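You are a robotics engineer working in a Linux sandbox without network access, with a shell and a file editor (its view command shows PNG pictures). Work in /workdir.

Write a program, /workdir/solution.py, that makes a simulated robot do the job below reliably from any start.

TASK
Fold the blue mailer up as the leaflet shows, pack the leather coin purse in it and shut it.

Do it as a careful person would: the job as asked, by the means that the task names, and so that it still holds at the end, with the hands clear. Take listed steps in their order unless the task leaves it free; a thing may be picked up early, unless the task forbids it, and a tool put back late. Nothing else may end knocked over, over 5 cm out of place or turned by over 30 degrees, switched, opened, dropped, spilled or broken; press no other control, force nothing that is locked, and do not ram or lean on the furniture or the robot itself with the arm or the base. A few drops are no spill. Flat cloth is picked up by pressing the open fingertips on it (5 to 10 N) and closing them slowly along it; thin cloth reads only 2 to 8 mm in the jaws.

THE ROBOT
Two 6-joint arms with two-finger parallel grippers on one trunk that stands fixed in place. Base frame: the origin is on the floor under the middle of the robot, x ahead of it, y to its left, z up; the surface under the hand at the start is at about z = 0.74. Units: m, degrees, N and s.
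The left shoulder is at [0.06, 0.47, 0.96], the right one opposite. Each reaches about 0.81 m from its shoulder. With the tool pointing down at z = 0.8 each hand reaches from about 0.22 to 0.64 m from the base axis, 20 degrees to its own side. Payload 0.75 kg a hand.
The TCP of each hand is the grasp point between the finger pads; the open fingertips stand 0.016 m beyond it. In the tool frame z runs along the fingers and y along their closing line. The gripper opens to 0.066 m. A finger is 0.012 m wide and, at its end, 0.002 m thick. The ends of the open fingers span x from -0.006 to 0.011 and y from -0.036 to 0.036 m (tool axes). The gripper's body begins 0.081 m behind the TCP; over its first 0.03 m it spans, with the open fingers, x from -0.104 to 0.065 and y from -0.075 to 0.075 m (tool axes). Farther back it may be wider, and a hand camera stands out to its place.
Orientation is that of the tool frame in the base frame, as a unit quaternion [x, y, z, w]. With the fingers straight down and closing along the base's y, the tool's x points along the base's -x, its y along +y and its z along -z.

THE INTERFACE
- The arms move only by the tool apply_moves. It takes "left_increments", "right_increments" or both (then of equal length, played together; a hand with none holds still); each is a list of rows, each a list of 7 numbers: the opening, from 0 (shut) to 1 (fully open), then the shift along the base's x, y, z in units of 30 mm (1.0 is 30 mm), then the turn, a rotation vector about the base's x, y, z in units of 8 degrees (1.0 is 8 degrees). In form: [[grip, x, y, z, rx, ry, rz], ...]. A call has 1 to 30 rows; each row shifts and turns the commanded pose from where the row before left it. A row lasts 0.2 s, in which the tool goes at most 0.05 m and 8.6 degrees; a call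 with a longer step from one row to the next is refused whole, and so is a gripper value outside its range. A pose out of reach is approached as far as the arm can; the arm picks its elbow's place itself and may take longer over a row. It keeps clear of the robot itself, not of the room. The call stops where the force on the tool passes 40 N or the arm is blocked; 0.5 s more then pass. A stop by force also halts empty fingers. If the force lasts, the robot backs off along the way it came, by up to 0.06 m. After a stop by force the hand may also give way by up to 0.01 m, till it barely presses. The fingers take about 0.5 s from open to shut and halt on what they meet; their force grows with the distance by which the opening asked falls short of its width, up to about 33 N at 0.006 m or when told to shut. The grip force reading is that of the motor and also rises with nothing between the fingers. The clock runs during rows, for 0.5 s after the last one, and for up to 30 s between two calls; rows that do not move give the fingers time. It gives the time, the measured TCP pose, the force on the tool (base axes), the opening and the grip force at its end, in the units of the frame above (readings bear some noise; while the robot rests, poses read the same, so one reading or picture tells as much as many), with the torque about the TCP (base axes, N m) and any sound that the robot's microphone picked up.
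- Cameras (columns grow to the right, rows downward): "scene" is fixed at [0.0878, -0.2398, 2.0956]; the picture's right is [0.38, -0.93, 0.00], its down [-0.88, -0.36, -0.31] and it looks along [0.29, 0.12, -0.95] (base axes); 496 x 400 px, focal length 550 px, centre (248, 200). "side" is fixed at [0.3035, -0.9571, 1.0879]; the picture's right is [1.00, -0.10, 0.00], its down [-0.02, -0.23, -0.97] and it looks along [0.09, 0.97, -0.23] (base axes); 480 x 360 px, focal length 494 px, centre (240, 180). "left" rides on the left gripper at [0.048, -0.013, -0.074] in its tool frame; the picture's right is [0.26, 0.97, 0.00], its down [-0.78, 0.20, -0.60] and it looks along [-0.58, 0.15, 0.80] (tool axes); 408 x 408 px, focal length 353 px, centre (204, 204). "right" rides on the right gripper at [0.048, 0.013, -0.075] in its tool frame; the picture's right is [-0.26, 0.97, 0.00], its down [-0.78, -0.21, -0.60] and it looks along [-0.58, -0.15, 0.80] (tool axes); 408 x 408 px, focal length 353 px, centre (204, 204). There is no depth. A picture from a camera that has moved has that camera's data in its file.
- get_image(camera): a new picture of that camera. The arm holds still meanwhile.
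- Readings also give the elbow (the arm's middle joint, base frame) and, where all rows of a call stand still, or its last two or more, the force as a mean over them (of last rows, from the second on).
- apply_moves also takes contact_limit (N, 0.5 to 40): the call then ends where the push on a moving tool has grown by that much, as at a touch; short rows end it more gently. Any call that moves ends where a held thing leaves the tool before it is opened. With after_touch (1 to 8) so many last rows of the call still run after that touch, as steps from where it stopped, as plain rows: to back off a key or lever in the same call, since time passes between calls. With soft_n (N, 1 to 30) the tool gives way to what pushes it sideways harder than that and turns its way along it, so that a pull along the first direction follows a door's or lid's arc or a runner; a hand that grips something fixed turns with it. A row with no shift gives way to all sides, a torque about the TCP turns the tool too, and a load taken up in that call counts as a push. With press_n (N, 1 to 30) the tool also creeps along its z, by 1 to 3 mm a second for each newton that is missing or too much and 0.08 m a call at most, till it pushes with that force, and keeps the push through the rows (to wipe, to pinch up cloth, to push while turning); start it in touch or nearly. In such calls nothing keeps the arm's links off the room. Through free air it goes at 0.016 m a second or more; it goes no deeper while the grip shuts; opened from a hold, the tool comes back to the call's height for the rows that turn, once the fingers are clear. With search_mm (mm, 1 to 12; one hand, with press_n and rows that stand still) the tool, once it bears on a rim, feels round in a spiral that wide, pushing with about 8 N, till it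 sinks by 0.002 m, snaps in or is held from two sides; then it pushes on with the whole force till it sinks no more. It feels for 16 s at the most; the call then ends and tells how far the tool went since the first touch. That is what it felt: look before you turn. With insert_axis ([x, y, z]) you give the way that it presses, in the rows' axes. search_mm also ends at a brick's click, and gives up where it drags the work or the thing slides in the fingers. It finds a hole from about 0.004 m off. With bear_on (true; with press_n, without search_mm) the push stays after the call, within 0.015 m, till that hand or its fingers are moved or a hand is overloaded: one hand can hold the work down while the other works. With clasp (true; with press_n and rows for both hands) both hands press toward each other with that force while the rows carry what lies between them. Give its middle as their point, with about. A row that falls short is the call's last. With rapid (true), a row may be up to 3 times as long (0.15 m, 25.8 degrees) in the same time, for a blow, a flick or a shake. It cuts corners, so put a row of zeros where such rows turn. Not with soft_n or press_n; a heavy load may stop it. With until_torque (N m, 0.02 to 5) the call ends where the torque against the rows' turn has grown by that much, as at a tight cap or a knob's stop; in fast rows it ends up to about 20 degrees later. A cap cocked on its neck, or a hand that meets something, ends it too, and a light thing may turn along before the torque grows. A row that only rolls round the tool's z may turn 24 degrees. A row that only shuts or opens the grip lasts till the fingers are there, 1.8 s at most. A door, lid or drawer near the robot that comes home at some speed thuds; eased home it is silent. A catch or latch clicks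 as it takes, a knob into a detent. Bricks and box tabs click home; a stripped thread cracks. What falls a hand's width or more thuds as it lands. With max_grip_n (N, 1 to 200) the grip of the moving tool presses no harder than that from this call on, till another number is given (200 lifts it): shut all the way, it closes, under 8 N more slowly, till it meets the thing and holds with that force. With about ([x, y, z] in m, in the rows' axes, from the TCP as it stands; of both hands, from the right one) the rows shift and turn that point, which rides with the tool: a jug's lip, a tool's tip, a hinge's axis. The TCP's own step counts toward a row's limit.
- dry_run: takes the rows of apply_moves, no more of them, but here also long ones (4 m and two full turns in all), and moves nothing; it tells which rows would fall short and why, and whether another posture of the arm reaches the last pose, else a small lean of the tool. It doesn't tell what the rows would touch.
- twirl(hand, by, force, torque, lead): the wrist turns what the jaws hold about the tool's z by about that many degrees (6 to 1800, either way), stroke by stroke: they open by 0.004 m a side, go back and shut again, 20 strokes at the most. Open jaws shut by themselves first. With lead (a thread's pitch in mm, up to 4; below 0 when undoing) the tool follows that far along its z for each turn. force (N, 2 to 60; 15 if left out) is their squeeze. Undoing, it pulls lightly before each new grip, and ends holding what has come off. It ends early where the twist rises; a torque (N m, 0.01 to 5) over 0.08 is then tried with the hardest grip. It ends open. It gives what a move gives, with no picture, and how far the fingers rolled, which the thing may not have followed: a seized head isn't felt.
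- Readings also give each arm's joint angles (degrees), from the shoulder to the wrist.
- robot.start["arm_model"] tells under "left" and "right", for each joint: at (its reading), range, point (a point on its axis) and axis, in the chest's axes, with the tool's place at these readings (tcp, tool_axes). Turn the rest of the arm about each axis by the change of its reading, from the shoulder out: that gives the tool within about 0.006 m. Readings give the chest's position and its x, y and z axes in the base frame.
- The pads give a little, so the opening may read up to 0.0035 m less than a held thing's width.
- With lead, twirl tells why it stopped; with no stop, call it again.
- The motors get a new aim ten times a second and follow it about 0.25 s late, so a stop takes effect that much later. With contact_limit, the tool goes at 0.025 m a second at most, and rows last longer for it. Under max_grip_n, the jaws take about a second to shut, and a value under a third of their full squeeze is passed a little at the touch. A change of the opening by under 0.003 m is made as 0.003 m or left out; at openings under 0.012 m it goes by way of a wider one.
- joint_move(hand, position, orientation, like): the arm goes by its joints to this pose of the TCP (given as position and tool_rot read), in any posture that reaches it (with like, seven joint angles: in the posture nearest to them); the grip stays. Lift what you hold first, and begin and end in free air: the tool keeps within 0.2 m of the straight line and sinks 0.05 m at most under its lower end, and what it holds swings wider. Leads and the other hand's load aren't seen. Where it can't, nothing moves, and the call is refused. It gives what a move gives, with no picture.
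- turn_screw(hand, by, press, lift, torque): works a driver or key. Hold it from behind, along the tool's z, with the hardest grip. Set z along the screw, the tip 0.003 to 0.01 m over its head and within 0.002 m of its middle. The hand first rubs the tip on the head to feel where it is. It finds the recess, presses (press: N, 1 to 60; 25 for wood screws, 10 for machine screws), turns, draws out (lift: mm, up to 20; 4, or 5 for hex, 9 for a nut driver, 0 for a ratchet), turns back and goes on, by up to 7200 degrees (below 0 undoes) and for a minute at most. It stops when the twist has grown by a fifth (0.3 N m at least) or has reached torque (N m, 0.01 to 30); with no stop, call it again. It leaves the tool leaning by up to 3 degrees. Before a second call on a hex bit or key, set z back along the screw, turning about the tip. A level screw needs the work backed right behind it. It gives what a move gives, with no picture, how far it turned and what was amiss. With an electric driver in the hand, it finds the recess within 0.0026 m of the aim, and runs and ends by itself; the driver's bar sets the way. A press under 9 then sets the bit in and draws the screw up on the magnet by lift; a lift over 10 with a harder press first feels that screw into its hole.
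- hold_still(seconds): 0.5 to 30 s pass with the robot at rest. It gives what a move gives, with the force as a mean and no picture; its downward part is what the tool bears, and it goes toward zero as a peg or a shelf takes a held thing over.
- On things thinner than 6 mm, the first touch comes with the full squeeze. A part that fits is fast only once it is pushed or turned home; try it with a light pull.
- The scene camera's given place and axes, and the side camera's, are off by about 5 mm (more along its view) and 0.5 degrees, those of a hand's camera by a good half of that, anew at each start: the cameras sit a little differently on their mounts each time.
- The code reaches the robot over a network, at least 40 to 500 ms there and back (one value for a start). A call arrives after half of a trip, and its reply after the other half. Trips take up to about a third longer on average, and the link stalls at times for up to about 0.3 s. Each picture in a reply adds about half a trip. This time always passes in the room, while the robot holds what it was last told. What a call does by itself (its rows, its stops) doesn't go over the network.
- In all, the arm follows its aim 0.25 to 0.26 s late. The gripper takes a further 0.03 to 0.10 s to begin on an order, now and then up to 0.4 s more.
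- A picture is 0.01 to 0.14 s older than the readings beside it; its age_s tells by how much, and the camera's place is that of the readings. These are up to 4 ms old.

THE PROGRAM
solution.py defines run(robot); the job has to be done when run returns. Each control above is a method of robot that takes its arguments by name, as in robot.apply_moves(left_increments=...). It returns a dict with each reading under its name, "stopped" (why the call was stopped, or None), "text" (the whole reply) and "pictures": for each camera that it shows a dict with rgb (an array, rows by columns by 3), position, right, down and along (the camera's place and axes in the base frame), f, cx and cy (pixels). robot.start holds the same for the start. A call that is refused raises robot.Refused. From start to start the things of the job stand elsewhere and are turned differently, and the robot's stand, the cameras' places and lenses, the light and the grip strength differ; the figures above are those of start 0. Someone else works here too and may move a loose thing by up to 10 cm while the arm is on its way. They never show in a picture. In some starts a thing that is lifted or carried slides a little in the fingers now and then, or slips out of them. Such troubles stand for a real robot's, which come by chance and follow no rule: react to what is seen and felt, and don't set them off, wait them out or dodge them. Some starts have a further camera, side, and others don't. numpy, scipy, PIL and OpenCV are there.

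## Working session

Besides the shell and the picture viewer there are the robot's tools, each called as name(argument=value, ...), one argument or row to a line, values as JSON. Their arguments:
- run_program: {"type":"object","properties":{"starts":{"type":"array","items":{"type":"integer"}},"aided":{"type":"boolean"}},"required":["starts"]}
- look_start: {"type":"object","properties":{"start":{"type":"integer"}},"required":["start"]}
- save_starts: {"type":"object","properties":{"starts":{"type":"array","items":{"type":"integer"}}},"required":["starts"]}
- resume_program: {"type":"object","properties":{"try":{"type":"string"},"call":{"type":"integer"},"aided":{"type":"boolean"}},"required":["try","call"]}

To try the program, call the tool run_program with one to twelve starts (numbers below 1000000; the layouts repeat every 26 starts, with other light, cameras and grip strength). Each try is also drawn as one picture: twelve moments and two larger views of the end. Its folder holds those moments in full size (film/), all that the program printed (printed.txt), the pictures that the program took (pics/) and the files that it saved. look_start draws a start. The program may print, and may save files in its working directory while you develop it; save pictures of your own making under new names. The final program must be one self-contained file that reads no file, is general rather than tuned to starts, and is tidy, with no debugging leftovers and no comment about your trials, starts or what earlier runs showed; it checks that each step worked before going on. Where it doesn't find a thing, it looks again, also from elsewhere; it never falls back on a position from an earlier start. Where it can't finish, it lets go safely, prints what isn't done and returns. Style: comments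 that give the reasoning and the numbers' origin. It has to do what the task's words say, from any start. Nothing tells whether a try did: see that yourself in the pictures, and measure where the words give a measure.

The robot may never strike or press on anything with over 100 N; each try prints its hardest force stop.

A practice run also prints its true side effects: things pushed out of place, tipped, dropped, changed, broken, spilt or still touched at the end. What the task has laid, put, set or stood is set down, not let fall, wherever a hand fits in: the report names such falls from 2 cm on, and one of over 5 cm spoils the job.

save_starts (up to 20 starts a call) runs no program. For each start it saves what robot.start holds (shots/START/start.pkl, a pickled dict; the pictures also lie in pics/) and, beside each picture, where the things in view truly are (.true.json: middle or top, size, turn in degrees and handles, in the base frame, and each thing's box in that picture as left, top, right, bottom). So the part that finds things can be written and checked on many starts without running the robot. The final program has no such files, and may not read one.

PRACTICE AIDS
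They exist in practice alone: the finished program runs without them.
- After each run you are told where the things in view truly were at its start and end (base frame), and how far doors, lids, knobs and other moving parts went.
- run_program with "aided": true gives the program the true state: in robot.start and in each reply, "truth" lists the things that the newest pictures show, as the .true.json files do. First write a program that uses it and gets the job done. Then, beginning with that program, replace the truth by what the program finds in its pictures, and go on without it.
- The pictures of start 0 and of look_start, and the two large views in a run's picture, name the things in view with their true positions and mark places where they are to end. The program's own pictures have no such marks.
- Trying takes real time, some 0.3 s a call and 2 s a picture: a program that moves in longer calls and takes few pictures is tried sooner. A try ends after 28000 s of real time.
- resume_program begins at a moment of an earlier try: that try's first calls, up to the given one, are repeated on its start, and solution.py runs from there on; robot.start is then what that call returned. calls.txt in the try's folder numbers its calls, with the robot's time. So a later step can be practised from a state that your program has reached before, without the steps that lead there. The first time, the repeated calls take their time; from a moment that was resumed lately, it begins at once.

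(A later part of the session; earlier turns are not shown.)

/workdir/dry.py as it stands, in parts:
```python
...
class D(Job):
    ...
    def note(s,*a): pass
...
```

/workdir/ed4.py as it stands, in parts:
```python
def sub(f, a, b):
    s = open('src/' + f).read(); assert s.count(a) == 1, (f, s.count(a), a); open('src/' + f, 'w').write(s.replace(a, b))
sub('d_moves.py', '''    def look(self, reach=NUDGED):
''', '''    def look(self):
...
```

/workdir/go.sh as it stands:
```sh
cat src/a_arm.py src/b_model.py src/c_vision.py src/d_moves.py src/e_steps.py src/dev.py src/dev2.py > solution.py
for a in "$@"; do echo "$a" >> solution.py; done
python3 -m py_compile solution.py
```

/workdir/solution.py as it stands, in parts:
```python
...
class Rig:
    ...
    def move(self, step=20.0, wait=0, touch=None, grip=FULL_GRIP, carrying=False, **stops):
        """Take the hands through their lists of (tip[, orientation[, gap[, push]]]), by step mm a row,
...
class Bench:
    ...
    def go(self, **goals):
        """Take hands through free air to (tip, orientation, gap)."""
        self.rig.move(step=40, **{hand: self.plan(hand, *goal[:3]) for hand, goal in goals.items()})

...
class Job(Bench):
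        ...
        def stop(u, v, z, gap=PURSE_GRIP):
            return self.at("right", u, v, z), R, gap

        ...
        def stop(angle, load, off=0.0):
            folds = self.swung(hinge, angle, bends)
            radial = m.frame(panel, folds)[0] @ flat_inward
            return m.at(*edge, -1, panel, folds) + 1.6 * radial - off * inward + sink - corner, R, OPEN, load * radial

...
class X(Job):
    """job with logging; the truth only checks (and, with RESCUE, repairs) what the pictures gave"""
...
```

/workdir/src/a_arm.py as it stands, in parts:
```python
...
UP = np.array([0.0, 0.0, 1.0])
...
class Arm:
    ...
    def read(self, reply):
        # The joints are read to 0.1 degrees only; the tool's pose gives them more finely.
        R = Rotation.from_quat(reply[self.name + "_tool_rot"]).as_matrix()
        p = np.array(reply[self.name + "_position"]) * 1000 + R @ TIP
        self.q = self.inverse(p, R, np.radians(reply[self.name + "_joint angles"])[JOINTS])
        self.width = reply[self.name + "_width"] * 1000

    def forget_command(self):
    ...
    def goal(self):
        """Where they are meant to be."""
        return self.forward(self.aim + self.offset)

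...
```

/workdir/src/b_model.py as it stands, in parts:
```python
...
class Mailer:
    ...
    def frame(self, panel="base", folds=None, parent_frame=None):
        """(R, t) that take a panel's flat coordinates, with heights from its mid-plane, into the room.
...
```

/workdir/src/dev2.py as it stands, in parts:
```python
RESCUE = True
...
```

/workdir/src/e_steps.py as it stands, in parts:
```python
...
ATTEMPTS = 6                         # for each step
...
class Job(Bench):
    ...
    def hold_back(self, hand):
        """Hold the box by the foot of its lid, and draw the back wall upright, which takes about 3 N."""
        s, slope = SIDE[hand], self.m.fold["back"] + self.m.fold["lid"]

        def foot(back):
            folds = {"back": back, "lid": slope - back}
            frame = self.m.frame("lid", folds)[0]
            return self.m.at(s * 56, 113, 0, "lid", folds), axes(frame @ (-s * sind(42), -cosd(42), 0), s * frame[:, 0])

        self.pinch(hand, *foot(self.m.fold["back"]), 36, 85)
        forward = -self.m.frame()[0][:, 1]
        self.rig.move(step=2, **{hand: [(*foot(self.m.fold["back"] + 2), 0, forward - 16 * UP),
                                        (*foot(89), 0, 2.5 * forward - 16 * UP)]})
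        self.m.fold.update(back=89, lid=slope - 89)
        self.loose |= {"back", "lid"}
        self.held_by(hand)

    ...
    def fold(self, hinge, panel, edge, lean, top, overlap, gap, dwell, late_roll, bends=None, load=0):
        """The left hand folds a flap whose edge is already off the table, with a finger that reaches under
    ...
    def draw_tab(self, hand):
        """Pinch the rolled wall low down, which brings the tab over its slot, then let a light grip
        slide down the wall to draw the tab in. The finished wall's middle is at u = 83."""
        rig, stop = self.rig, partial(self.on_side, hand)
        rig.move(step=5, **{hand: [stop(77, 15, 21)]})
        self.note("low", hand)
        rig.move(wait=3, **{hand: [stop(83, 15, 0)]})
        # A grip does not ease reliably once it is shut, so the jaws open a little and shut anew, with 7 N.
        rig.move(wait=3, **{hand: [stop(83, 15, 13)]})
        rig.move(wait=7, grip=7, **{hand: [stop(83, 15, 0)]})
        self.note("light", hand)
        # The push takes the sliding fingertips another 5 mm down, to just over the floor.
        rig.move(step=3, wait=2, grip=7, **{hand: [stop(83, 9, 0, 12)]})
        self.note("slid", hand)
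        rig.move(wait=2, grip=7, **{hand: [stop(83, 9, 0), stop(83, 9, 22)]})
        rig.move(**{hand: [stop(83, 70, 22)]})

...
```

```bash
cd /workdir; for d in runs/085_*; do sed -n '/===== 9/,/===== 11/p' $d/out.txt | grep -E "^[0-9]+ (up|hold|slid)" | sed -E 's/ at \[[^]]*\] err (\[[^]]*\]) F \[[^]]*\] w[0-9.]+ g[0-9]+//' | sed -E 's/ [LR][A-Z]+=[-0-9?]+//g' | cut -d' ' -f2- | tail -n +2 | head -5 | tr '\n' ';'; echo; done; grep "===== 1[012]" runs/085_start{2991,2996,3006}/out.txt
cat > sab3.py <<'EOF'

def run(robot):
    j = X(robot); hand = 'left'; stop = partial(j.on_side, hand); rig = j.rig
    j.go(left=stop(83, 70, 28)); rig.move(step=10, left=[stop(83, 25, 28)])
    for g in (7, 10, 12, 14):
        out = []
        for k in range(8):
            rig.move(wait=3, left=[stop(83, 25, 0)])
            rig.move(wait=3, left=[stop(83, 25, 13)])
            rig.move(wait=7, grip=g, left=[stop(83, 25, 0)]); a = j.sp.last['left_grasp_force']
            rig.move(wait=4, grip=g, left=[stop(83, 25, 0)]); out.append('%.0f>%.0f' % (a, j.sp.last['left_grasp_force']))
        print(g, *out)
EOF
sh go.sh "RESUME=('085_start2991',363)"; cat sab3.py >> solution.py
```

```text
hold l front=89 | 406 -2 -89.8 ;up r | 407 -2 -89.6 ;hold r back=84 lid=-5 | 403 -8 -89.0 ;slid l | 402 -9 -89.2 ;
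up r | 419 -2 -90.3 ;hold r back=86 lid=-5 | 415 -7 -89.7 ;slid l back=84 front=88 | 411 -6 -90.7 ;
up r | 424 -0 -89.9 ;hold l front=89 | 428 -1 -89.8 ;hold r back=85 lid=-5 | 400 -6 -88.8 ;slid l | 398 -7 -89.8 ;
up r | 371 1 -89.7 ;hold r back=89 lid=-5 | 366 -3 -89.1 ;slid l | 364 -5 -89.4 ;
up r | 419 -5 -90.9 ;hold r back=85 lid=-5 | 417 -8 -91.4 ;slid l | 414 -9 -90.4 ;
up r | 417 -6 -91.0 ;hold r back=84 lid=-5 | 412 -11 -90.3 ;slid l | 410 -13 -90.8 ;
up r | 413 1 -89.4 ;hold r back=85 lid=-4 | 409 -6 -88.5 ;slid l | 406 -6 -89.1 ;hold r back=90 lid=-4 | 402 -11 -87.9 ;slid l | 399 -10 -87.8 ;
up r | 415 -5 -90.2 ;hold r back=83 lid=-5 | 411 -10 -89.9 ;slid l back=84 front=88 | 409 -12 -89.5 1;
runs/085_start2991/out.txt:324 ===== 10 the left wall rolled and locked t=729
runs/085_start2991/out.txt:363 ===== 11 the right wall rolled and locked t=796
runs/085_start2991/out.txt:393 ===== 12 the tuck flap folded t=850
runs/085_start2996/out.txt:312 ===== 10 the left wall rolled and locked t=727
runs/085_start2996/out.txt:365 ===== 11 the right wall rolled and locked t=823
runs/085_start2996/out.txt:398 ===== 12 the tuck flap folded t=893
runs/085_start3006/out.txt:306 ===== 10 the left wall rolled and locked t=680
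runs/085_start3006/out.txt:372 ===== 11 the right wall rolled and locked t=800
runs/085_start3006/out.txt:405 ===== 12 the tuck flap folded t=857
```

resume_program(
  try="085_start2991",
  call=363,
  aided=true,
)

```text
start 2991: the program ran to its end; ended at 1031 s after 130 calls; force stops 0; side effects: pk mailer left side is still touched; pk mailer left inner is still touched; picture: runs/086_start2991/film.png
truly, at the start (base frame, m): blue mailer middle [0.356, 0.167, 0.741], turned -78.0 degrees; leather coin purse middle [0.426, -0.078, 0.752], turned -35.0 degrees; blue mailer inside top [0.36, 0.168, 0.742], turned -78.0 degrees; blue mailer right inner wall middle [0.39, 0.008, 0.741], turned to 0.0 degrees (shut 90.0, open 0.0); blue mailer right wall top middle [0.385, 0.033, 0.741], turned to 0.0 degrees (shut 90.0, open 0.0); blue mailer right front ear middle [0.306, 0.048, 0.741], turned to -0.0 degrees (shut 90.0, open 0.0); blue mailer right outer wall middle [0.379, 0.059, 0.741], turned to -0.0 degrees (shut 90.0, open 0.0); blue mailer left back ear middle [0.406, 0.286, 0.741], turned to 0.0 degrees (shut 90.0, open 0.0); blue mailer left outer wall middle [0.334, 0.276, 0.741], turned to -0.0 degrees (shut 90.0, open 0.0); blue mailer left wall top middle [0.328, 0.302, 0.741], turned to -0.0 degrees (shut 90.0, open 0.0); blue mailer left inner wall middle [0.323, 0.327, 0.741], turned to 0.0 degrees (shut 90.0, open 0.0); blue mailer back wall middle [0.43, 0.183, 0.741], turned to -0.0 degrees (shut 90.0, open 0.0); blue mailer right back ear middle [0.45, 0.079, 0.741], turned to 0.0 degrees (shut 90.0, open 0.0); blue mailer left lid wing middle [0.484, 0.291, 0.741], turned to 0.0 degrees (shut 90.0, open 0.0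); blue mailer left front ear middle [0.263, 0.256, 0.741], turned to -0.0 degrees (shut 90.0, open 0.0); blue mailer lid middle [0.502, 0.198, 0.741], turned to -0.0 degrees (shut 90.0, open 0.0)
truly, at the end (base frame, m): blue mailer middle [0.401, -0.006, 0.741], turned -90.0 degrees; leather coin purse middle [0.498, -0.342, 0.752], turned -90.0 degrees; blue mailer inside top [0.405, -0.006, 0.743], turned -90.0 degrees; blue mailer left front ear middle [0.37, 0.078, 0.764], turned to 89.7 degrees (shut 90.0, open 0.0); blue mailer left inner wall middle [0.4, 0.075, 0.767], turned to 98.5 degrees (shut 90.0, open 0.0); blue mailer left outer wall middle [0.4, 0.081, 0.765], turned to 90.3 degrees (shut 90.0, open 0.0); blue mailer left wall top middle [0.4, 0.078, 0.789], turned to 82.0 degrees (shut 90.0, open 0.0); blue mailer left back ear middle [0.43, 0.078, 0.764], turned to 89.7 degrees (shut 90.0, open 0.0); blue mailer front wall middle [0.349, -0.007, 0.765], turned to 88.7 degrees (shut 90.0, open 0.0); blue mailer left lid wing middle [0.454, 0.089, 0.84], turned to -0.1 degrees (shut 90.0, open 0.0); blue mailer back wall middle [0.453, -0.006, 0.765], turned to 88.7 degrees (shut 90.0, open 0.0); blue mailer lid middle [0.455, -0.006, 0.839], turned to -0.8 degrees (shut 90.0, open 0.0); blue mailer right inner wall middle [0.402, -0.14, 0.797], turned to 1.2 degrees (shut 90.0, open 0.0); blue mailer right front ear middle [0.372, -0.093, 0.764], turned to 83.4 degrees (shut 90.0, open 0.0); blue mailer right back ear middle [0.431, -0.09, 0.764], turned to 89.1 degrees (shut 90.0, open 0.0); blue mailer tuck flap middle [0.458, -0.006, 0.909], turned to -0.0 degrees (shut 90.0, open 0.0)
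truly, parts that move: blue mailer right inner wall turns from 90 (shut) to 0 (open) degrees: 0 at the start, 0 to 14.8 on the way, 1.2 at the end; blue mailer right wall top turns from 90 (shut) to 0 (open) degrees: 0 at the start, -0.1 to 70.5 on the way, 37.3 at the end; blue mailer right front ear turns from 90 (shut) to 0 (open) degrees: -0 at the start, -14 to 145.5 on the way, 83.4 at the end; blue mailer right outer wall turns from 90 (shut) to 0 (open) degrees: -0 at the start, -0.1 to 75.1 on the way, 37.4 at the end; blue mailer left back ear turns from 90 (shut) to 0 (open) degrees: 0 at the start, -11.6 to 149.8 on the way, 89.7 at the end; blue mailer left outer wall turns from 90 (shut) to 0 (open) degrees: -0 at the start, -0 to 90.6 on the way, 90.3 at the end; blue mailer left wall top turns from 90 (shut) to 0 (open) degrees: -0 at the start, -0.2 to 99.6 on the way, 82 at the end; blue mailer left inner wall turns from 90 (shut) to 0 (open) degrees: 0 at the start, -1.5 to 109.4 on the way, 98.5 at the end
7 10>11 7>8 9>9 8>8 12>13 8>8 21>21 10>9
10 22>22 9>9 22>22 22>21 10>10 22>22 9>10 22>22
12 22>22 23>23 22>23 23>23 23>23 23>23 23>23 22>22
14 18>17 23>24 18>18 23>23 18>18 17>17 16>16 16>17
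```

```bash
cd /workdir; cat > ed6.py <<'EOF'
exec(open('ed4.py').read().split("sub('d_moves.py'")[0])
sub('a_arm.py', '''        self.width = reply[self.name + "_width"] * 1000
''', '''        self.width, self.squeeze = reply[self.name + "_width"] * 1000, reply[self.name + "_grasp_force"]
''')
sub('e_steps.py', '''        # A grip does not ease reliably once it is shut, so the jaws open a little and shut anew, with 7 N.
        rig.move(wait=3, **{hand: [stop(83, 15, 13)]})
        rig.move(wait=7, grip=7, **{hand: [stop(83, 15, 0)]})
        self.note("light", hand)
''', '''        # A grip does not ease reliably once it is shut, so the jaws open a little and shut anew. They may
        # overshoot their limit, and from about 20 N on they would clamp the two walls together.
        for _ in range(ATTEMPTS):
            rig.move(wait=3, **{hand: [stop(83, 15, 13)]})
            rig.move(wait=7, grip=8, **{hand: [stop(83, 15, 0)]})
            self.note("light", hand)
            if self.arm[hand].squeeze < 19:
                break
''')
sub('e_steps.py', 'rig.move(step=3, wait=2, grip=7,', 'rig.move(step=3, wait=2, grip=8,')
sub('e_steps.py', 'rig.move(wait=2, grip=7,', 'rig.move(wait=2, grip=8,')
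sub('e_steps.py', '''        self.rig.move(step=2, **{hand: [(*foot(self.m.fold["back"] + 2), 0, forward - 16 * UP),
                                        (*foot(89), 0, 2.5 * forward - 16 * UP)]})
''', '''        # The push down comes first, or the box would slide along. The hand ends some 3 degrees short of its aim.
        self.rig.move(**{hand: [(*foot(self.m.fold["back"] + 2), 0, forward - 20 * UP)]})
        self.note("down", hand)
        self.rig.move(step=2, **{hand: [(*foot(92), 0, 2.5 * forward - 20 * UP)]})
''')
EOF
python3 ed6.py; sh go.sh "RESUME=('085_start3006',306)" "UNTIL=11" "RESCUE=False"
cat > ls.sh <<'EOF'
grep -v -E "^[0-9]+ (down l|over)" runs/$1*/out.txt | cut -c1-190
EOF
```

```text
(no output)
```

resume_program(
  try="085_start3006",
  call=306,
  aided=true,
)

```text
start 3006: the program ran to its end; ended at 756 s after 42 calls; force stops 0; side effects: none; picture: runs/087_start3006/film.png
truly, at the start (base frame, m): blue mailer middle [0.262, 0.115, 0.741], turned -86.0 degrees; leather coin purse middle [0.414, -0.101, 0.752], turned -91.0 degrees; blue mailer inside top [0.266, 0.115, 0.742], turned -86.0 degrees; blue mailer left lid wing middle [0.406, 0.218, 0.741], turned to 0.0 degrees (shut 90.0, open 0.0); blue mailer left back ear middle [0.328, 0.225, 0.741], turned to 0.0 degrees (shut 90.0, open 0.0); blue mailer right back ear middle [0.342, 0.013, 0.741], turned to 0.0 degrees (shut 90.0, open 0.0); blue mailer right inner wall middle [0.272, -0.048, 0.741], turned to 0.0 degrees (shut 90.0, open 0.0); blue mailer right wall top middle [0.27, -0.023, 0.741], turned to -0.0 degrees (shut 90.0, open 0.0); blue mailer right outer wall middle [0.269, 0.004, 0.741], turned to -0.0 degrees (shut 90.0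, open 0.0); blue mailer right lid wing middle [0.418, 0.03, 0.741], turned to 0.0 degrees (shut 90.0, open 0.0); blue mailer left inner wall middle [0.251, 0.278, 0.741], turned to 0.0 degrees (shut 90.0, open 0.0); blue mailer left wall top middle [0.253, 0.252, 0.741], turned to 0.0 degrees (shut 90.0, open 0.0); blue mailer left outer wall middle [0.255, 0.226, 0.741], turned to -0.0 degrees (shut 90.0, open 0.0); blue mailer lid middle [0.41, 0.124, 0.741], turned to -0.0 degrees (shut 90.0, open 0.0); blue mailer back wall middle [0.337, 0.12, 0.741], turned to -0.0 degrees (shut 90.0, open 0.0); blue mailer right front ear middle [0.195, 0.004, 0.741], turned to -0.0 degrees (shut 90.0, open 0.0)
truly, at the end (base frame, m): blue mailer middle [0.403, -0.004, 0.741], turned -88.0 degrees; leather coin purse middle [0.501, -0.342, 0.752], turned -91.0 degrees; blue mailer inside top [0.407, -0.004, 0.742], turned -88.0 degrees; blue mailer right inner wall middle [0.408, -0.136, 0.802], turned to 1.4 degrees (shut 90.0, open 0.0); blue mailer left lid wing middle [0.453, 0.092, 0.84], turned to -0.1 degrees (shut 90.0, open 0.0); blue mailer right wall top middle [0.408, -0.126, 0.778], turned to 20.0 degrees (shut 90.0, open 0.0); blue mailer right lid wing middle [0.461, -0.096, 0.84], turned to 0.1 degrees (shut 90.0, open 0.0); blue mailer left wall top middle [0.399, 0.08, 0.789], turned to 83.7 degrees (shut 90.0, open 0.0); blue mailer right outer wall middle [0.407, -0.108, 0.759], turned to 46.0 degrees (shut 90.0, open 0.0); blue mailer left outer wall middle [0.399, 0.083, 0.765], turned to 89.4 degrees (shut 90.0, open 0.0); blue mailer right front ear middle [0.376, -0.092, 0.764], turned to 84.0 degrees (shut 90.0, open 0.0); blue mailer left inner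 wall middle [0.399, 0.077, 0.766], turned to 95.4 degrees (shut 90.0, open 0.0); blue mailer left back ear middle [0.429, 0.081, 0.764], turned to 89.4 degrees (shut 90.0, open 0.0); blue mailer left front ear middle [0.369, 0.079, 0.764], turned to 89.4 degrees (shut 90.0, open 0.0); blue mailer right back ear middle [0.436, -0.088, 0.764], turned to 89.0 degrees (shut 90.0, open 0.0); blue mailer tuck flap middle [0.459, -0.002, 0.909], turned to -0.0 degrees (shut 90.0, open 0.0)
truly, parts that move: blue mailer left lid wing turns from 90 (shut) to 0 (open) degrees: 0 at the start, -0.2 to 5.4 on the way, -0.1 at the end; blue mailer left back ear turns from 90 (shut) to 0 (open) degrees: 0 at the start, -10.7 to 146.4 on the way, 89.4 at the end; blue mailer right back ear turns from 90 (shut) to 0 (open) degrees: 0 at the start, -10.7 to 150.4 on the way, 89 at the end; blue mailer right inner wall turns from 90 (shut) to 0 (open) degrees: 0 at the start, 0 to 14.8 on the way, 1.4 at the end; blue mailer right wall top turns from 90 (shut) to 0 (open) degrees: -0 at the start, -0.1 to 42.2 on the way, 20 at the end; blue mailer right outer wall turns from 90 (shut) to 0 (open) degrees: -0 at the start, -0.1 to 90.7 on the way, 46 at the end; blue mailer right lid wing turns from 90 (shut) to 0 (open) degrees: 0 at the start, 0 to 0.1 on the way, 0.1 at the end; blue mailer left inner wall turns from 90 (shut) to 0 (open) degrees: 0 at the start, 0 to 110 on the way, 95.4 at the end
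```

```bash
cd /workdir; sh ls.sh 087
```

```text
306 resumed /workdir/runs/085_start3006/state306.key
306 ===== 10 the left wall rolled and locked t=681
310 down r at [60.4 60.7 59.3] err [ 4.4 -0.3 -2.7] F [-10.  14.   8.] w1.4 g33 back=79 front=85 LBE=87 LFE=83? LO=47? LT=12? lid=2 RBE=89 RFE=83 RO=47 RT=20 | 410 -5 -88.5 
311 hold r at [62.4 50.1 60.4] err [ 6.4 -2.2 -2.1] F [-8. 14. 11.] w1.4 g33 back=90 lid=-8 | 409 -7 -88.1 
313 look [0.  1.  0.1] LFE+4 |  3.1s
319 TEXT ['stopped in row 2 (left hand): the held thing left the tool; the commanded pose is now the measured one']
320 low l at [-75.8 -14.6  16.1] err [ 1.2 -0.6  1.1] F [17.  9. -5.] w20.7 g2 back=86 LI=61 LT=98 lid=-4 | 407 -9 -88.4 1
323 light l at [-82.4 -14.7  15.8] err [ 0.6 -0.7  0.8] F [15.  8.  0.] w6.8 g24 back=82 LI=108 LT=73 lid=-1 | 405 -7 -89.2 
325 light l at [-82.8 -13.9  16.7] err [0.2 0.1 1.7] F [6. 4. 0.] w7.5 g8 lid=2 | 402 -7 -89.0 4
326 slid l at [-82.9 -16.4   6.5] err [ 0.1 -2.4 -2.5] F [11.  6. 13.] w7.5 g9 lid=-2 | 402 -7 -89.1 
332 look [ 2.8 -0.5  0.6] back-4 | LI=106? LT=75 lid=3 2.1s
334 pressed l at [-82.6 -19.5  47.3] err [ 0.4 -5.5 -1.7] F [ 9.  5. 24.] w3.1 g0 LI=102 LT=77 lid=-4 | 401 -7 -88.9 
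337 pressed l at [-83.3 -19.4  47.8] err [-0.3 -5.4 -1.2] F [-4. -4. 26.] w3.1 g0 LI=96 LT=83 | 401 -7 -88.8 
338 TEXT ['heard: click']
345 look [-0.1  0.7 -0. ]  | back=88? front=88? lid=1? 5.4s
348 look [-0.1  0.6  0. ] RBE+3 |  1.9s
348 ===== END t=750
```

```bash
cd /workdir; cat > ed7.py <<'EOF'
exec(open('ed4.py').read().split("sub('d_moves.py'")[0])
sub('e_steps.py', '''        # The push takes the sliding fingertips another''', '''        if not self.m.firm:
            # Each pinch lets the box creep some 3 mm forward from under the hand that holds its back wall up.
            rig.move(step=2, **{self.holder: [(self.arm[self.holder].goal()[0] - 6 * self.m.frame()[0][:, 1],)]})
            self.note("again", self.holder)
        # The push takes the sliding fingertips another''')
EOF
python3 ed7.py; sh go.sh "RESUME=('085_start3006',306)" "UNTIL=11" "RESCUE=False"
```

```text
(no output)
```

resume_program(
  try="085_start3006",
  call=306,
  aided=true,
)

```text
start 3006: the program ran to its end; ended at 748 s after 35 calls; force stops 0; side effects: none; picture: runs/088_start3006/film.png
truly, at the start (base frame, m): blue mailer middle [0.262, 0.115, 0.741], turned -86.0 degrees; leather coin purse middle [0.414, -0.101, 0.752], turned -91.0 degrees; blue mailer inside top [0.266, 0.115, 0.742], turned -86.0 degrees; blue mailer left lid wing middle [0.406, 0.218, 0.741], turned to 0.0 degrees (shut 90.0, open 0.0); blue mailer left back ear middle [0.328, 0.225, 0.741], turned to 0.0 degrees (shut 90.0, open 0.0); blue mailer right back ear middle [0.342, 0.013, 0.741], turned to 0.0 degrees (shut 90.0, open 0.0); blue mailer right inner wall middle [0.272, -0.048, 0.741], turned to 0.0 degrees (shut 90.0, open 0.0); blue mailer right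 wall top middle [0.27, -0.023, 0.741], turned to -0.0 degrees (shut 90.0, open 0.0); blue mailer right outer wall middle [0.269, 0.004, 0.741], turned to -0.0 degrees (shut 90.0, open 0.0); blue mailer right lid wing middle [0.418, 0.03, 0.741], turned to 0.0 degrees (shut 90.0, open 0.0); blue mailer left inner wall middle [0.251, 0.278, 0.741], turned to 0.0 degrees (shut 90.0, open 0.0); blue mailer left wall top middle [0.253, 0.252, 0.741], turned to 0.0 degrees (shut 90.0, open 0.0); blue mailer left outer wall middle [0.255, 0.226, 0.741], turned to -0.0 degrees (shut 90.0, open 0.0); blue mailer lid middle [0.41, 0.124, 0.741], turned to -0.0 degrees (shut 90.0, open 0.0); blue mailer back wall middle [0.337, 0.12, 0.741], turned to -0.0 degrees (shut 90.0, open 0.0); blue mailer right front ear middle [0.195, 0.004, 0.741], turned to -0.0 degrees (shut 90.0, open 0.0)
truly, at the end (base frame, m): blue mailer middle [0.399, -0.009, 0.741], turned -86.0 degrees; leather coin purse middle [0.501, -0.342, 0.752], turned -91.0 degrees; blue mailer inside top [0.403, -0.009, 0.742], turned -86.0 degrees; blue mailer right inner wall middle [0.408, -0.14, 0.802], turned to 1.4 degrees (shut 90.0, open 0.0); blue mailer left lid wing middle [0.444, 0.088, 0.84], turned to -1.1 degrees (shut 90.0, open 0.0); blue mailer right wall top middle [0.408, -0.13, 0.778], turned to 20.0 degrees (shut 90.0, open 0.0); blue mailer right lid wing middle [0.457, -0.1, 0.84], turned to -0.0 degrees (shut 90.0, open 0.0); blue mailer right outer wall middle [0.406, -0.113, 0.759], turned to 46.1 degrees (shut 90.0, open 0.0); blue mailer left wall top middle [0.393, 0.075, 0.789], turned to 94.8 degrees (shut 90.0, open 0.0); blue mailer right front ear middle [0.375, -0.098, 0.764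], turned to 84.2 degrees (shut 90.0, open 0.0); blue mailer left outer wall middle [0.392, 0.078, 0.765], turned to 89.4 degrees (shut 90.0, open 0.0); blue mailer right back ear middle [0.434, -0.092, 0.764], turned to 89.0 degrees (shut 90.0, open 0.0); blue mailer left back ear middle [0.422, 0.077, 0.764], turned to 89.4 degrees (shut 90.0, open 0.0); blue mailer left inner wall middle [0.393, 0.072, 0.765], turned to 84.3 degrees (shut 90.0, open 0.0); blue mailer left front ear middle [0.363, 0.073, 0.764], turned to 89.4 degrees (shut 90.0, open 0.0); blue mailer tuck flap middle [0.451, -0.006, 0.909], turned to -0.0 degrees (shut 90.0, open 0.0)
truly, parts that move: blue mailer left lid wing turns from 90 (shut) to 0 (open) degrees: 0 at the start, -1.1 to 0 on the way, -1.1 at the end; blue mailer left back ear turns from 90 (shut) to 0 (open) degrees: 0 at the start, 0 to 90.9 on the way, 89.4 at the end; blue mailer right back ear turns from 90 (shut) to 0 (open) degrees: 0 at the start, 0 to 89.1 on the way, 89 at the end; blue mailer right inner wall turns from 90 (shut) to 0 (open) degrees: 0 at the start, 0 to 1.5 on the way, 1.4 at the end; blue mailer right wall top turns from 90 (shut) to 0 (open) degrees: -0 at the start, -0 to 20.1 on the way, 20 at the end; blue mailer right outer wall turns from 90 (shut) to 0 (open) degrees: -0 at the start, -0 to 47.2 on the way, 46.1 at the end; blue mailer right lid wing turns from 90 (shut) to 0 (open) degrees: 0 at the start, 0 to 0 on the way, -0 at the end; blue mailer left inner wall turns from 90 (shut) to 0 (open) degrees: 0 at the start, 0 to 108.3 on the way, 84.3 at the end
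```

```bash
cd /workdir; sh ls.sh 088; sh go.sh "RESUME=('085_start2991',324)" "UNTIL=11" "RESCUE=False"
```

```text
306 resumed /workdir/runs/087_start3006/state306.key
306 ===== 10 the left wall rolled and locked t=681
310 down r at [60.6 60.3 59.3] err [ 4.6 -0.7 -2.7] F [-10.  14.   9.] w1.4 g33 back=79 front=85 LBE=87 LFE=83? LO=47? LT=14? lid=2 RBE=89 RFE=83 RO=47 RT=20 | 410 -6 -88.3 
311 hold r at [61.6 49.1 60.4] err [ 5.6 -3.3 -2.1] F [-9. 13. 12.] w1.4 g33 back=92 lid=-9 | 409 -7 -88.0 
313 look [0.  1.3 0. ] LFE+4 |  2.6s
319 low l at [-73.1 -14.7  16.3] err [ 3.9 -0.7  1.3] F [-11.  -9.   3.] w19.4 g1 back=90 front=85 LI=62 LT=97 lid=-8 | 408 -10 -87.5 
322 light l at [-81.4 -13.5  17.7] err [1.6 0.5 2.7] F [9. 5. 1.] w7.5 g6 LI=108 LT=72 lid=-4 | 405 -8 -88.5 2
323 again r at [57.3 48.2 59.8] err [ 6.7  0.2 -2.7] F [-7. 14. 11.] w1.4 g33  | 405 -8 -88.6 2
324 slid l at [-81.9 -16.6   6. ] err [ 1.1 -2.6 -3. ] F [10.  6.  9.] w7.8 g6 back=89 LBE=89 LI=100 LT=81 lid=-6 | 404 -7 -88.9 
329 look [-0.1  0.7  0.2] LO-4 |  3.7s
331 TEXT ['heard: click']
331 pressed l at [-81.8 -14.5  46.8] err [ 1.2 -0.5 -2.2] F [ 4.  5. 23.] w2.0 g0 front=87? LI=84 LT=95 | 403 -8 -88.1 
338 look [-0.2  0.4  0. ]  | front=89? lid=0? 6.2s
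341 look [-0.2  0.3  0. ]  |  1.3s
341 ===== END t=741
```

resume_program(
  try="085_start2991",
  call=324,
  aided=true,
)

```text
start 2991: the program ran to its end; ended at 790 s after 37 calls; force stops 0; side effects: none; picture: runs/089_start2991/film.png
truly, at the start (base frame, m): blue mailer middle [0.356, 0.167, 0.741], turned -78.0 degrees; leather coin purse middle [0.426, -0.078, 0.752], turned -35.0 degrees; blue mailer inside top [0.36, 0.168, 0.742], turned -78.0 degrees; blue mailer right inner wall middle [0.39, 0.008, 0.741], turned to 0.0 degrees (shut 90.0, open 0.0); blue mailer right wall top middle [0.385, 0.033, 0.741], turned to 0.0 degrees (shut 90.0, open 0.0); blue mailer right front ear middle [0.306, 0.048, 0.741], turned to -0.0 degrees (shut 90.0, open 0.0); blue mailer right outer wall middle [0.379, 0.059, 0.741], turned to -0.0 degrees (shut 90.0, open 0.0); blue mailer left back ear middle [0.406, 0.286, 0.741], turned to 0.0 degrees (shut 90.0, open 0.0); blue mailer left outer wall middle [0.334, 0.276, 0.741], turned to -0.0 degrees (shut 90.0, open 0.0); blue mailer left wall top middle [0.328, 0.302, 0.741], turned to -0.0 degrees (shut 90.0, open 0.0); blue mailer left inner wall middle [0.323, 0.327, 0.741], turned to 0.0 degrees (shut 90.0, open 0.0); blue mailer back wall middle [0.43, 0.183, 0.741], turned to -0.0 degrees (shut 90.0, open 0.0); blue mailer right back ear middle [0.45, 0.079, 0.741], turned to 0.0 degrees (shut 90.0, open 0.0); blue mailer left lid wing middle [0.484, 0.291, 0.741], turned to 0.0 degrees (shut 90.0, open 0.0); blue mailer left front ear middle [0.263, 0.256, 0.741], turned to -0.0 degrees (shut 90.0, open 0.0); blue mailer lid middle [0.502, 0.198, 0.741], turned to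 -0.0 degrees (shut 90.0, open 0.0)
truly, at the end (base frame, m): blue mailer middle [0.395, -0.008, 0.741], turned -88.0 degrees; leather coin purse middle [0.498, -0.342, 0.752], turned -90.0 degrees; blue mailer inside top [0.399, -0.008, 0.742], turned -88.0 degrees; blue mailer right inner wall middle [0.399, -0.14, 0.798], turned to 1.4 degrees (shut 90.0, open 0.0); blue mailer left lid wing middle [0.445, 0.088, 0.84], turned to -0.1 degrees (shut 90.0, open 0.0); blue mailer right wall top middle [0.398, -0.134, 0.773], turned to 37.9 degrees (shut 90.0, open 0.0); blue mailer right lid wing middle [0.451, -0.101, 0.84], turned to -0.9 degrees (shut 90.0, open 0.0); blue mailer left wall top middle [0.392, 0.077, 0.789], turned to 94.7 degrees (shut 90.0, open 0.0); blue mailer right outer wall middle [0.398, -0.114, 0.756], turned to 37.2 degrees (shut 90.0, open 0.0); blue mailer left outer wall middle [0.392, 0.079, 0.765], turned to 89.4 degrees (shut 90.0, open 0.0); blue mailer right front ear middle [0.367, -0.095, 0.764], turned to 84.1 degrees (shut 90.0, open 0.0); blue mailer left back ear middle [0.422, 0.077, 0.764], turned to 89.4 degrees (shut 90.0, open 0.0); blue mailer left inner wall middle [0.392, 0.073, 0.765], turned to 84.5 degrees (shut 90.0, open 0.0); blue mailer left front ear middle [0.362, 0.076, 0.764], turned to 89.4 degrees (shut 90.0, open 0.0); blue mailer right back ear middle [0.427, -0.091, 0.764], turned to 89.8 degrees (shut 90.0, open 0.0); blue mailer tuck flap middle [0.449, -0.007, 0.909], turned to -0.0 degrees (shut 90.0, open 0.0)
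truly, parts that move: blue mailer right inner wall turns from 90 (shut) to 0 (open) degrees: 0 at the start, 0 to 14.8 on the way, 1.4 at the end; blue mailer right wall top turns from 90 (shut) to 0 (open) degrees: 0 at the start, -0.1 to 70.5 on the way, 37.9 at the end; blue mailer right front ear turns from 90 (shut) to 0 (open) degrees: -0 at the start, -14 to 145.5 on the way, 84.1 at the end; blue mailer right outer wall turns from 90 (shut) to 0 (open) degrees: -0 at the start, -0.1 to 75.1 on the way, 37.2 at the end; blue mailer left back ear turns from 90 (shut) to 0 (open) degrees: 0 at the start, -11.6 to 149.8 on the way, 89.4 at the end; blue mailer left outer wall turns from 90 (shut) to 0 (open) degrees: -0 at the start, -0 to 90.5 on the way, 89.4 at the end; blue mailer left wall top turns from 90 (shut) to 0 (open) degrees: -0 at the start, -0.2 to 100.7 on the way, 94.7 at the end; blue mailer left inner wall turns from 90 (shut) to 0 (open) degrees: 0 at the start, -1.5 to 109.6 on the way, 84.5 at the end
```

```bash
cd /workdir; sh ls.sh 089
```

```text
324 resumed /workdir/runs/085_start2991/state324.key
324 ===== 10 the left wall rolled and locked t=729
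328 down r at [59.4 61.9 59.8] err [ 3.4 -0.5 -1.9] F [-12.  15.   8.] w1.4 g28 back=77 front=87 LBE=89 LFE=87? LI=6 LO=34? LT=39? lid=2 RBE=90 RFE=84 RO=38 RT=38 | 404 -7 -88.7 
329 hold r at [61.1 52.9 61.5] err [ 5.1  0.2 -1. ] F [-10.  17.   9.] w1.4 g28 back=85 lid=-6 | 402 -8 -89.2 
331 look [-0.4  0.7 -0. ]  |  3.3s
336 TEXT ['stopped in row 2 (left hand): the held thing left the tool; the commanded pose is now the measured one']
338 low l at [-73.5 -14.3  16.7] err [ 3.5 -0.3  1.7] F [-8. -8.  6.] w21.3 g2 LI=59 | 402 -12 -87.7 
341 light l at [-81.4 -14.4  17.5] err [ 1.6 -0.4  2.5] F [13.  9.  0.] w7.0 g20 back=83 LI=107 LT=73 lid=-4 | 401 -10 -88.9 
343 light l at [-82.  -14.1  17.5] err [ 1.  -0.1  2.5] F [ 6.  4. -0.] w7.3 g8  | 400 -10 -89.1 
344 again r at [57.7 53.2 61.2] err [ 7.1  2.2 -1.2] F [-7. 16. 11.] w1.4 g28 back=86 lid=-6 | 399 -10 -89.4 
345 TEXT ['heard: click']
345 slid l at [-82.7 -15.6   4.3] err [ 0.3 -1.5 -4.7] F [ 3.  2. 14.] w7.6 g8 LI=90 LT=90 | 399 -9 -89.4 
349 pressed l at [-83.8 -14.4  49. ] err [-0.8 -0.4 -0. ] F [-3. -3. 27.] w2.8 g0 back=89 LI=86 LT=95 lid=-10 | 399 -10 -88.8 
358 look [ 0.5 -0.2 -0.3]  | lid=1? 4.9s
361 look [ 0.4  1.  -0.4]  |  1.7s
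361 ===== END t=784
```

```bash
cd /workdir; cat > ed8.py <<'EOF'
exec(open('ed4.py').read().split("sub('d_moves.py'")[0])
sub('e_steps.py', '''        # A grip does not ease reliably once it is shut, so the jaws open a little and shut anew. They may
        # overshoot their limit, and from about 20 N on they would clamp the two walls together.
        for _ in range(ATTEMPTS):
            rig.move(wait=3, **{hand: [stop(83, 15, 13)]})
            rig.move(wait=7, grip=8, **{hand: [stop(83, 15, 0)]})
''', '''        # A grip does not ease reliably once it is shut, so the jaws open a little and shut anew. About 15 N
        # draw best; but the jaws may overshoot their limit, and over 20 N they clamp the two walls together.
        for grip in (14, 14, 14, 8, 8, 8):
            rig.move(wait=3, **{hand: [stop(83, 15, 13)]})
            rig.move(wait=7, grip=grip, **{hand: [stop(83, 15, 0)]})
''')
sub('e_steps.py', 'rig.move(step=3, wait=2, grip=8,', 'rig.move(step=3, wait=2, grip=grip,')
sub('e_steps.py', 'rig.move(wait=2, grip=8,', 'rig.move(wait=2, grip=grip,')
EOF
python3 ed8.py; sh go.sh "RESCUE=False" "UNTIL=12"; cat > lk.sh <<'EOF'
for d in runs/$1*; do echo "== $d"; sed -n '/===== 10/,/===== 12/p' $d/out.txt | grep -E "light|again|slid|click|pressed|MISHAP" | sed -E 's/ at \[[^]]*\] err \[[^]]*\] F \[[^]]*\] w[0-9.]+//; s/\|.*//; s/ (lid|front|[LR](T|BE|FE|W|O))=[-0-9?]+//g; s/TEXT \[.heard: click.\]/CLICK/; s/^[0-9]+ //' | tr '\n' ';'; echo; grep -E "MISHAP|RESCUE|FAILED" $d/out.txt; done
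EOF
```

```text
(no output)
```

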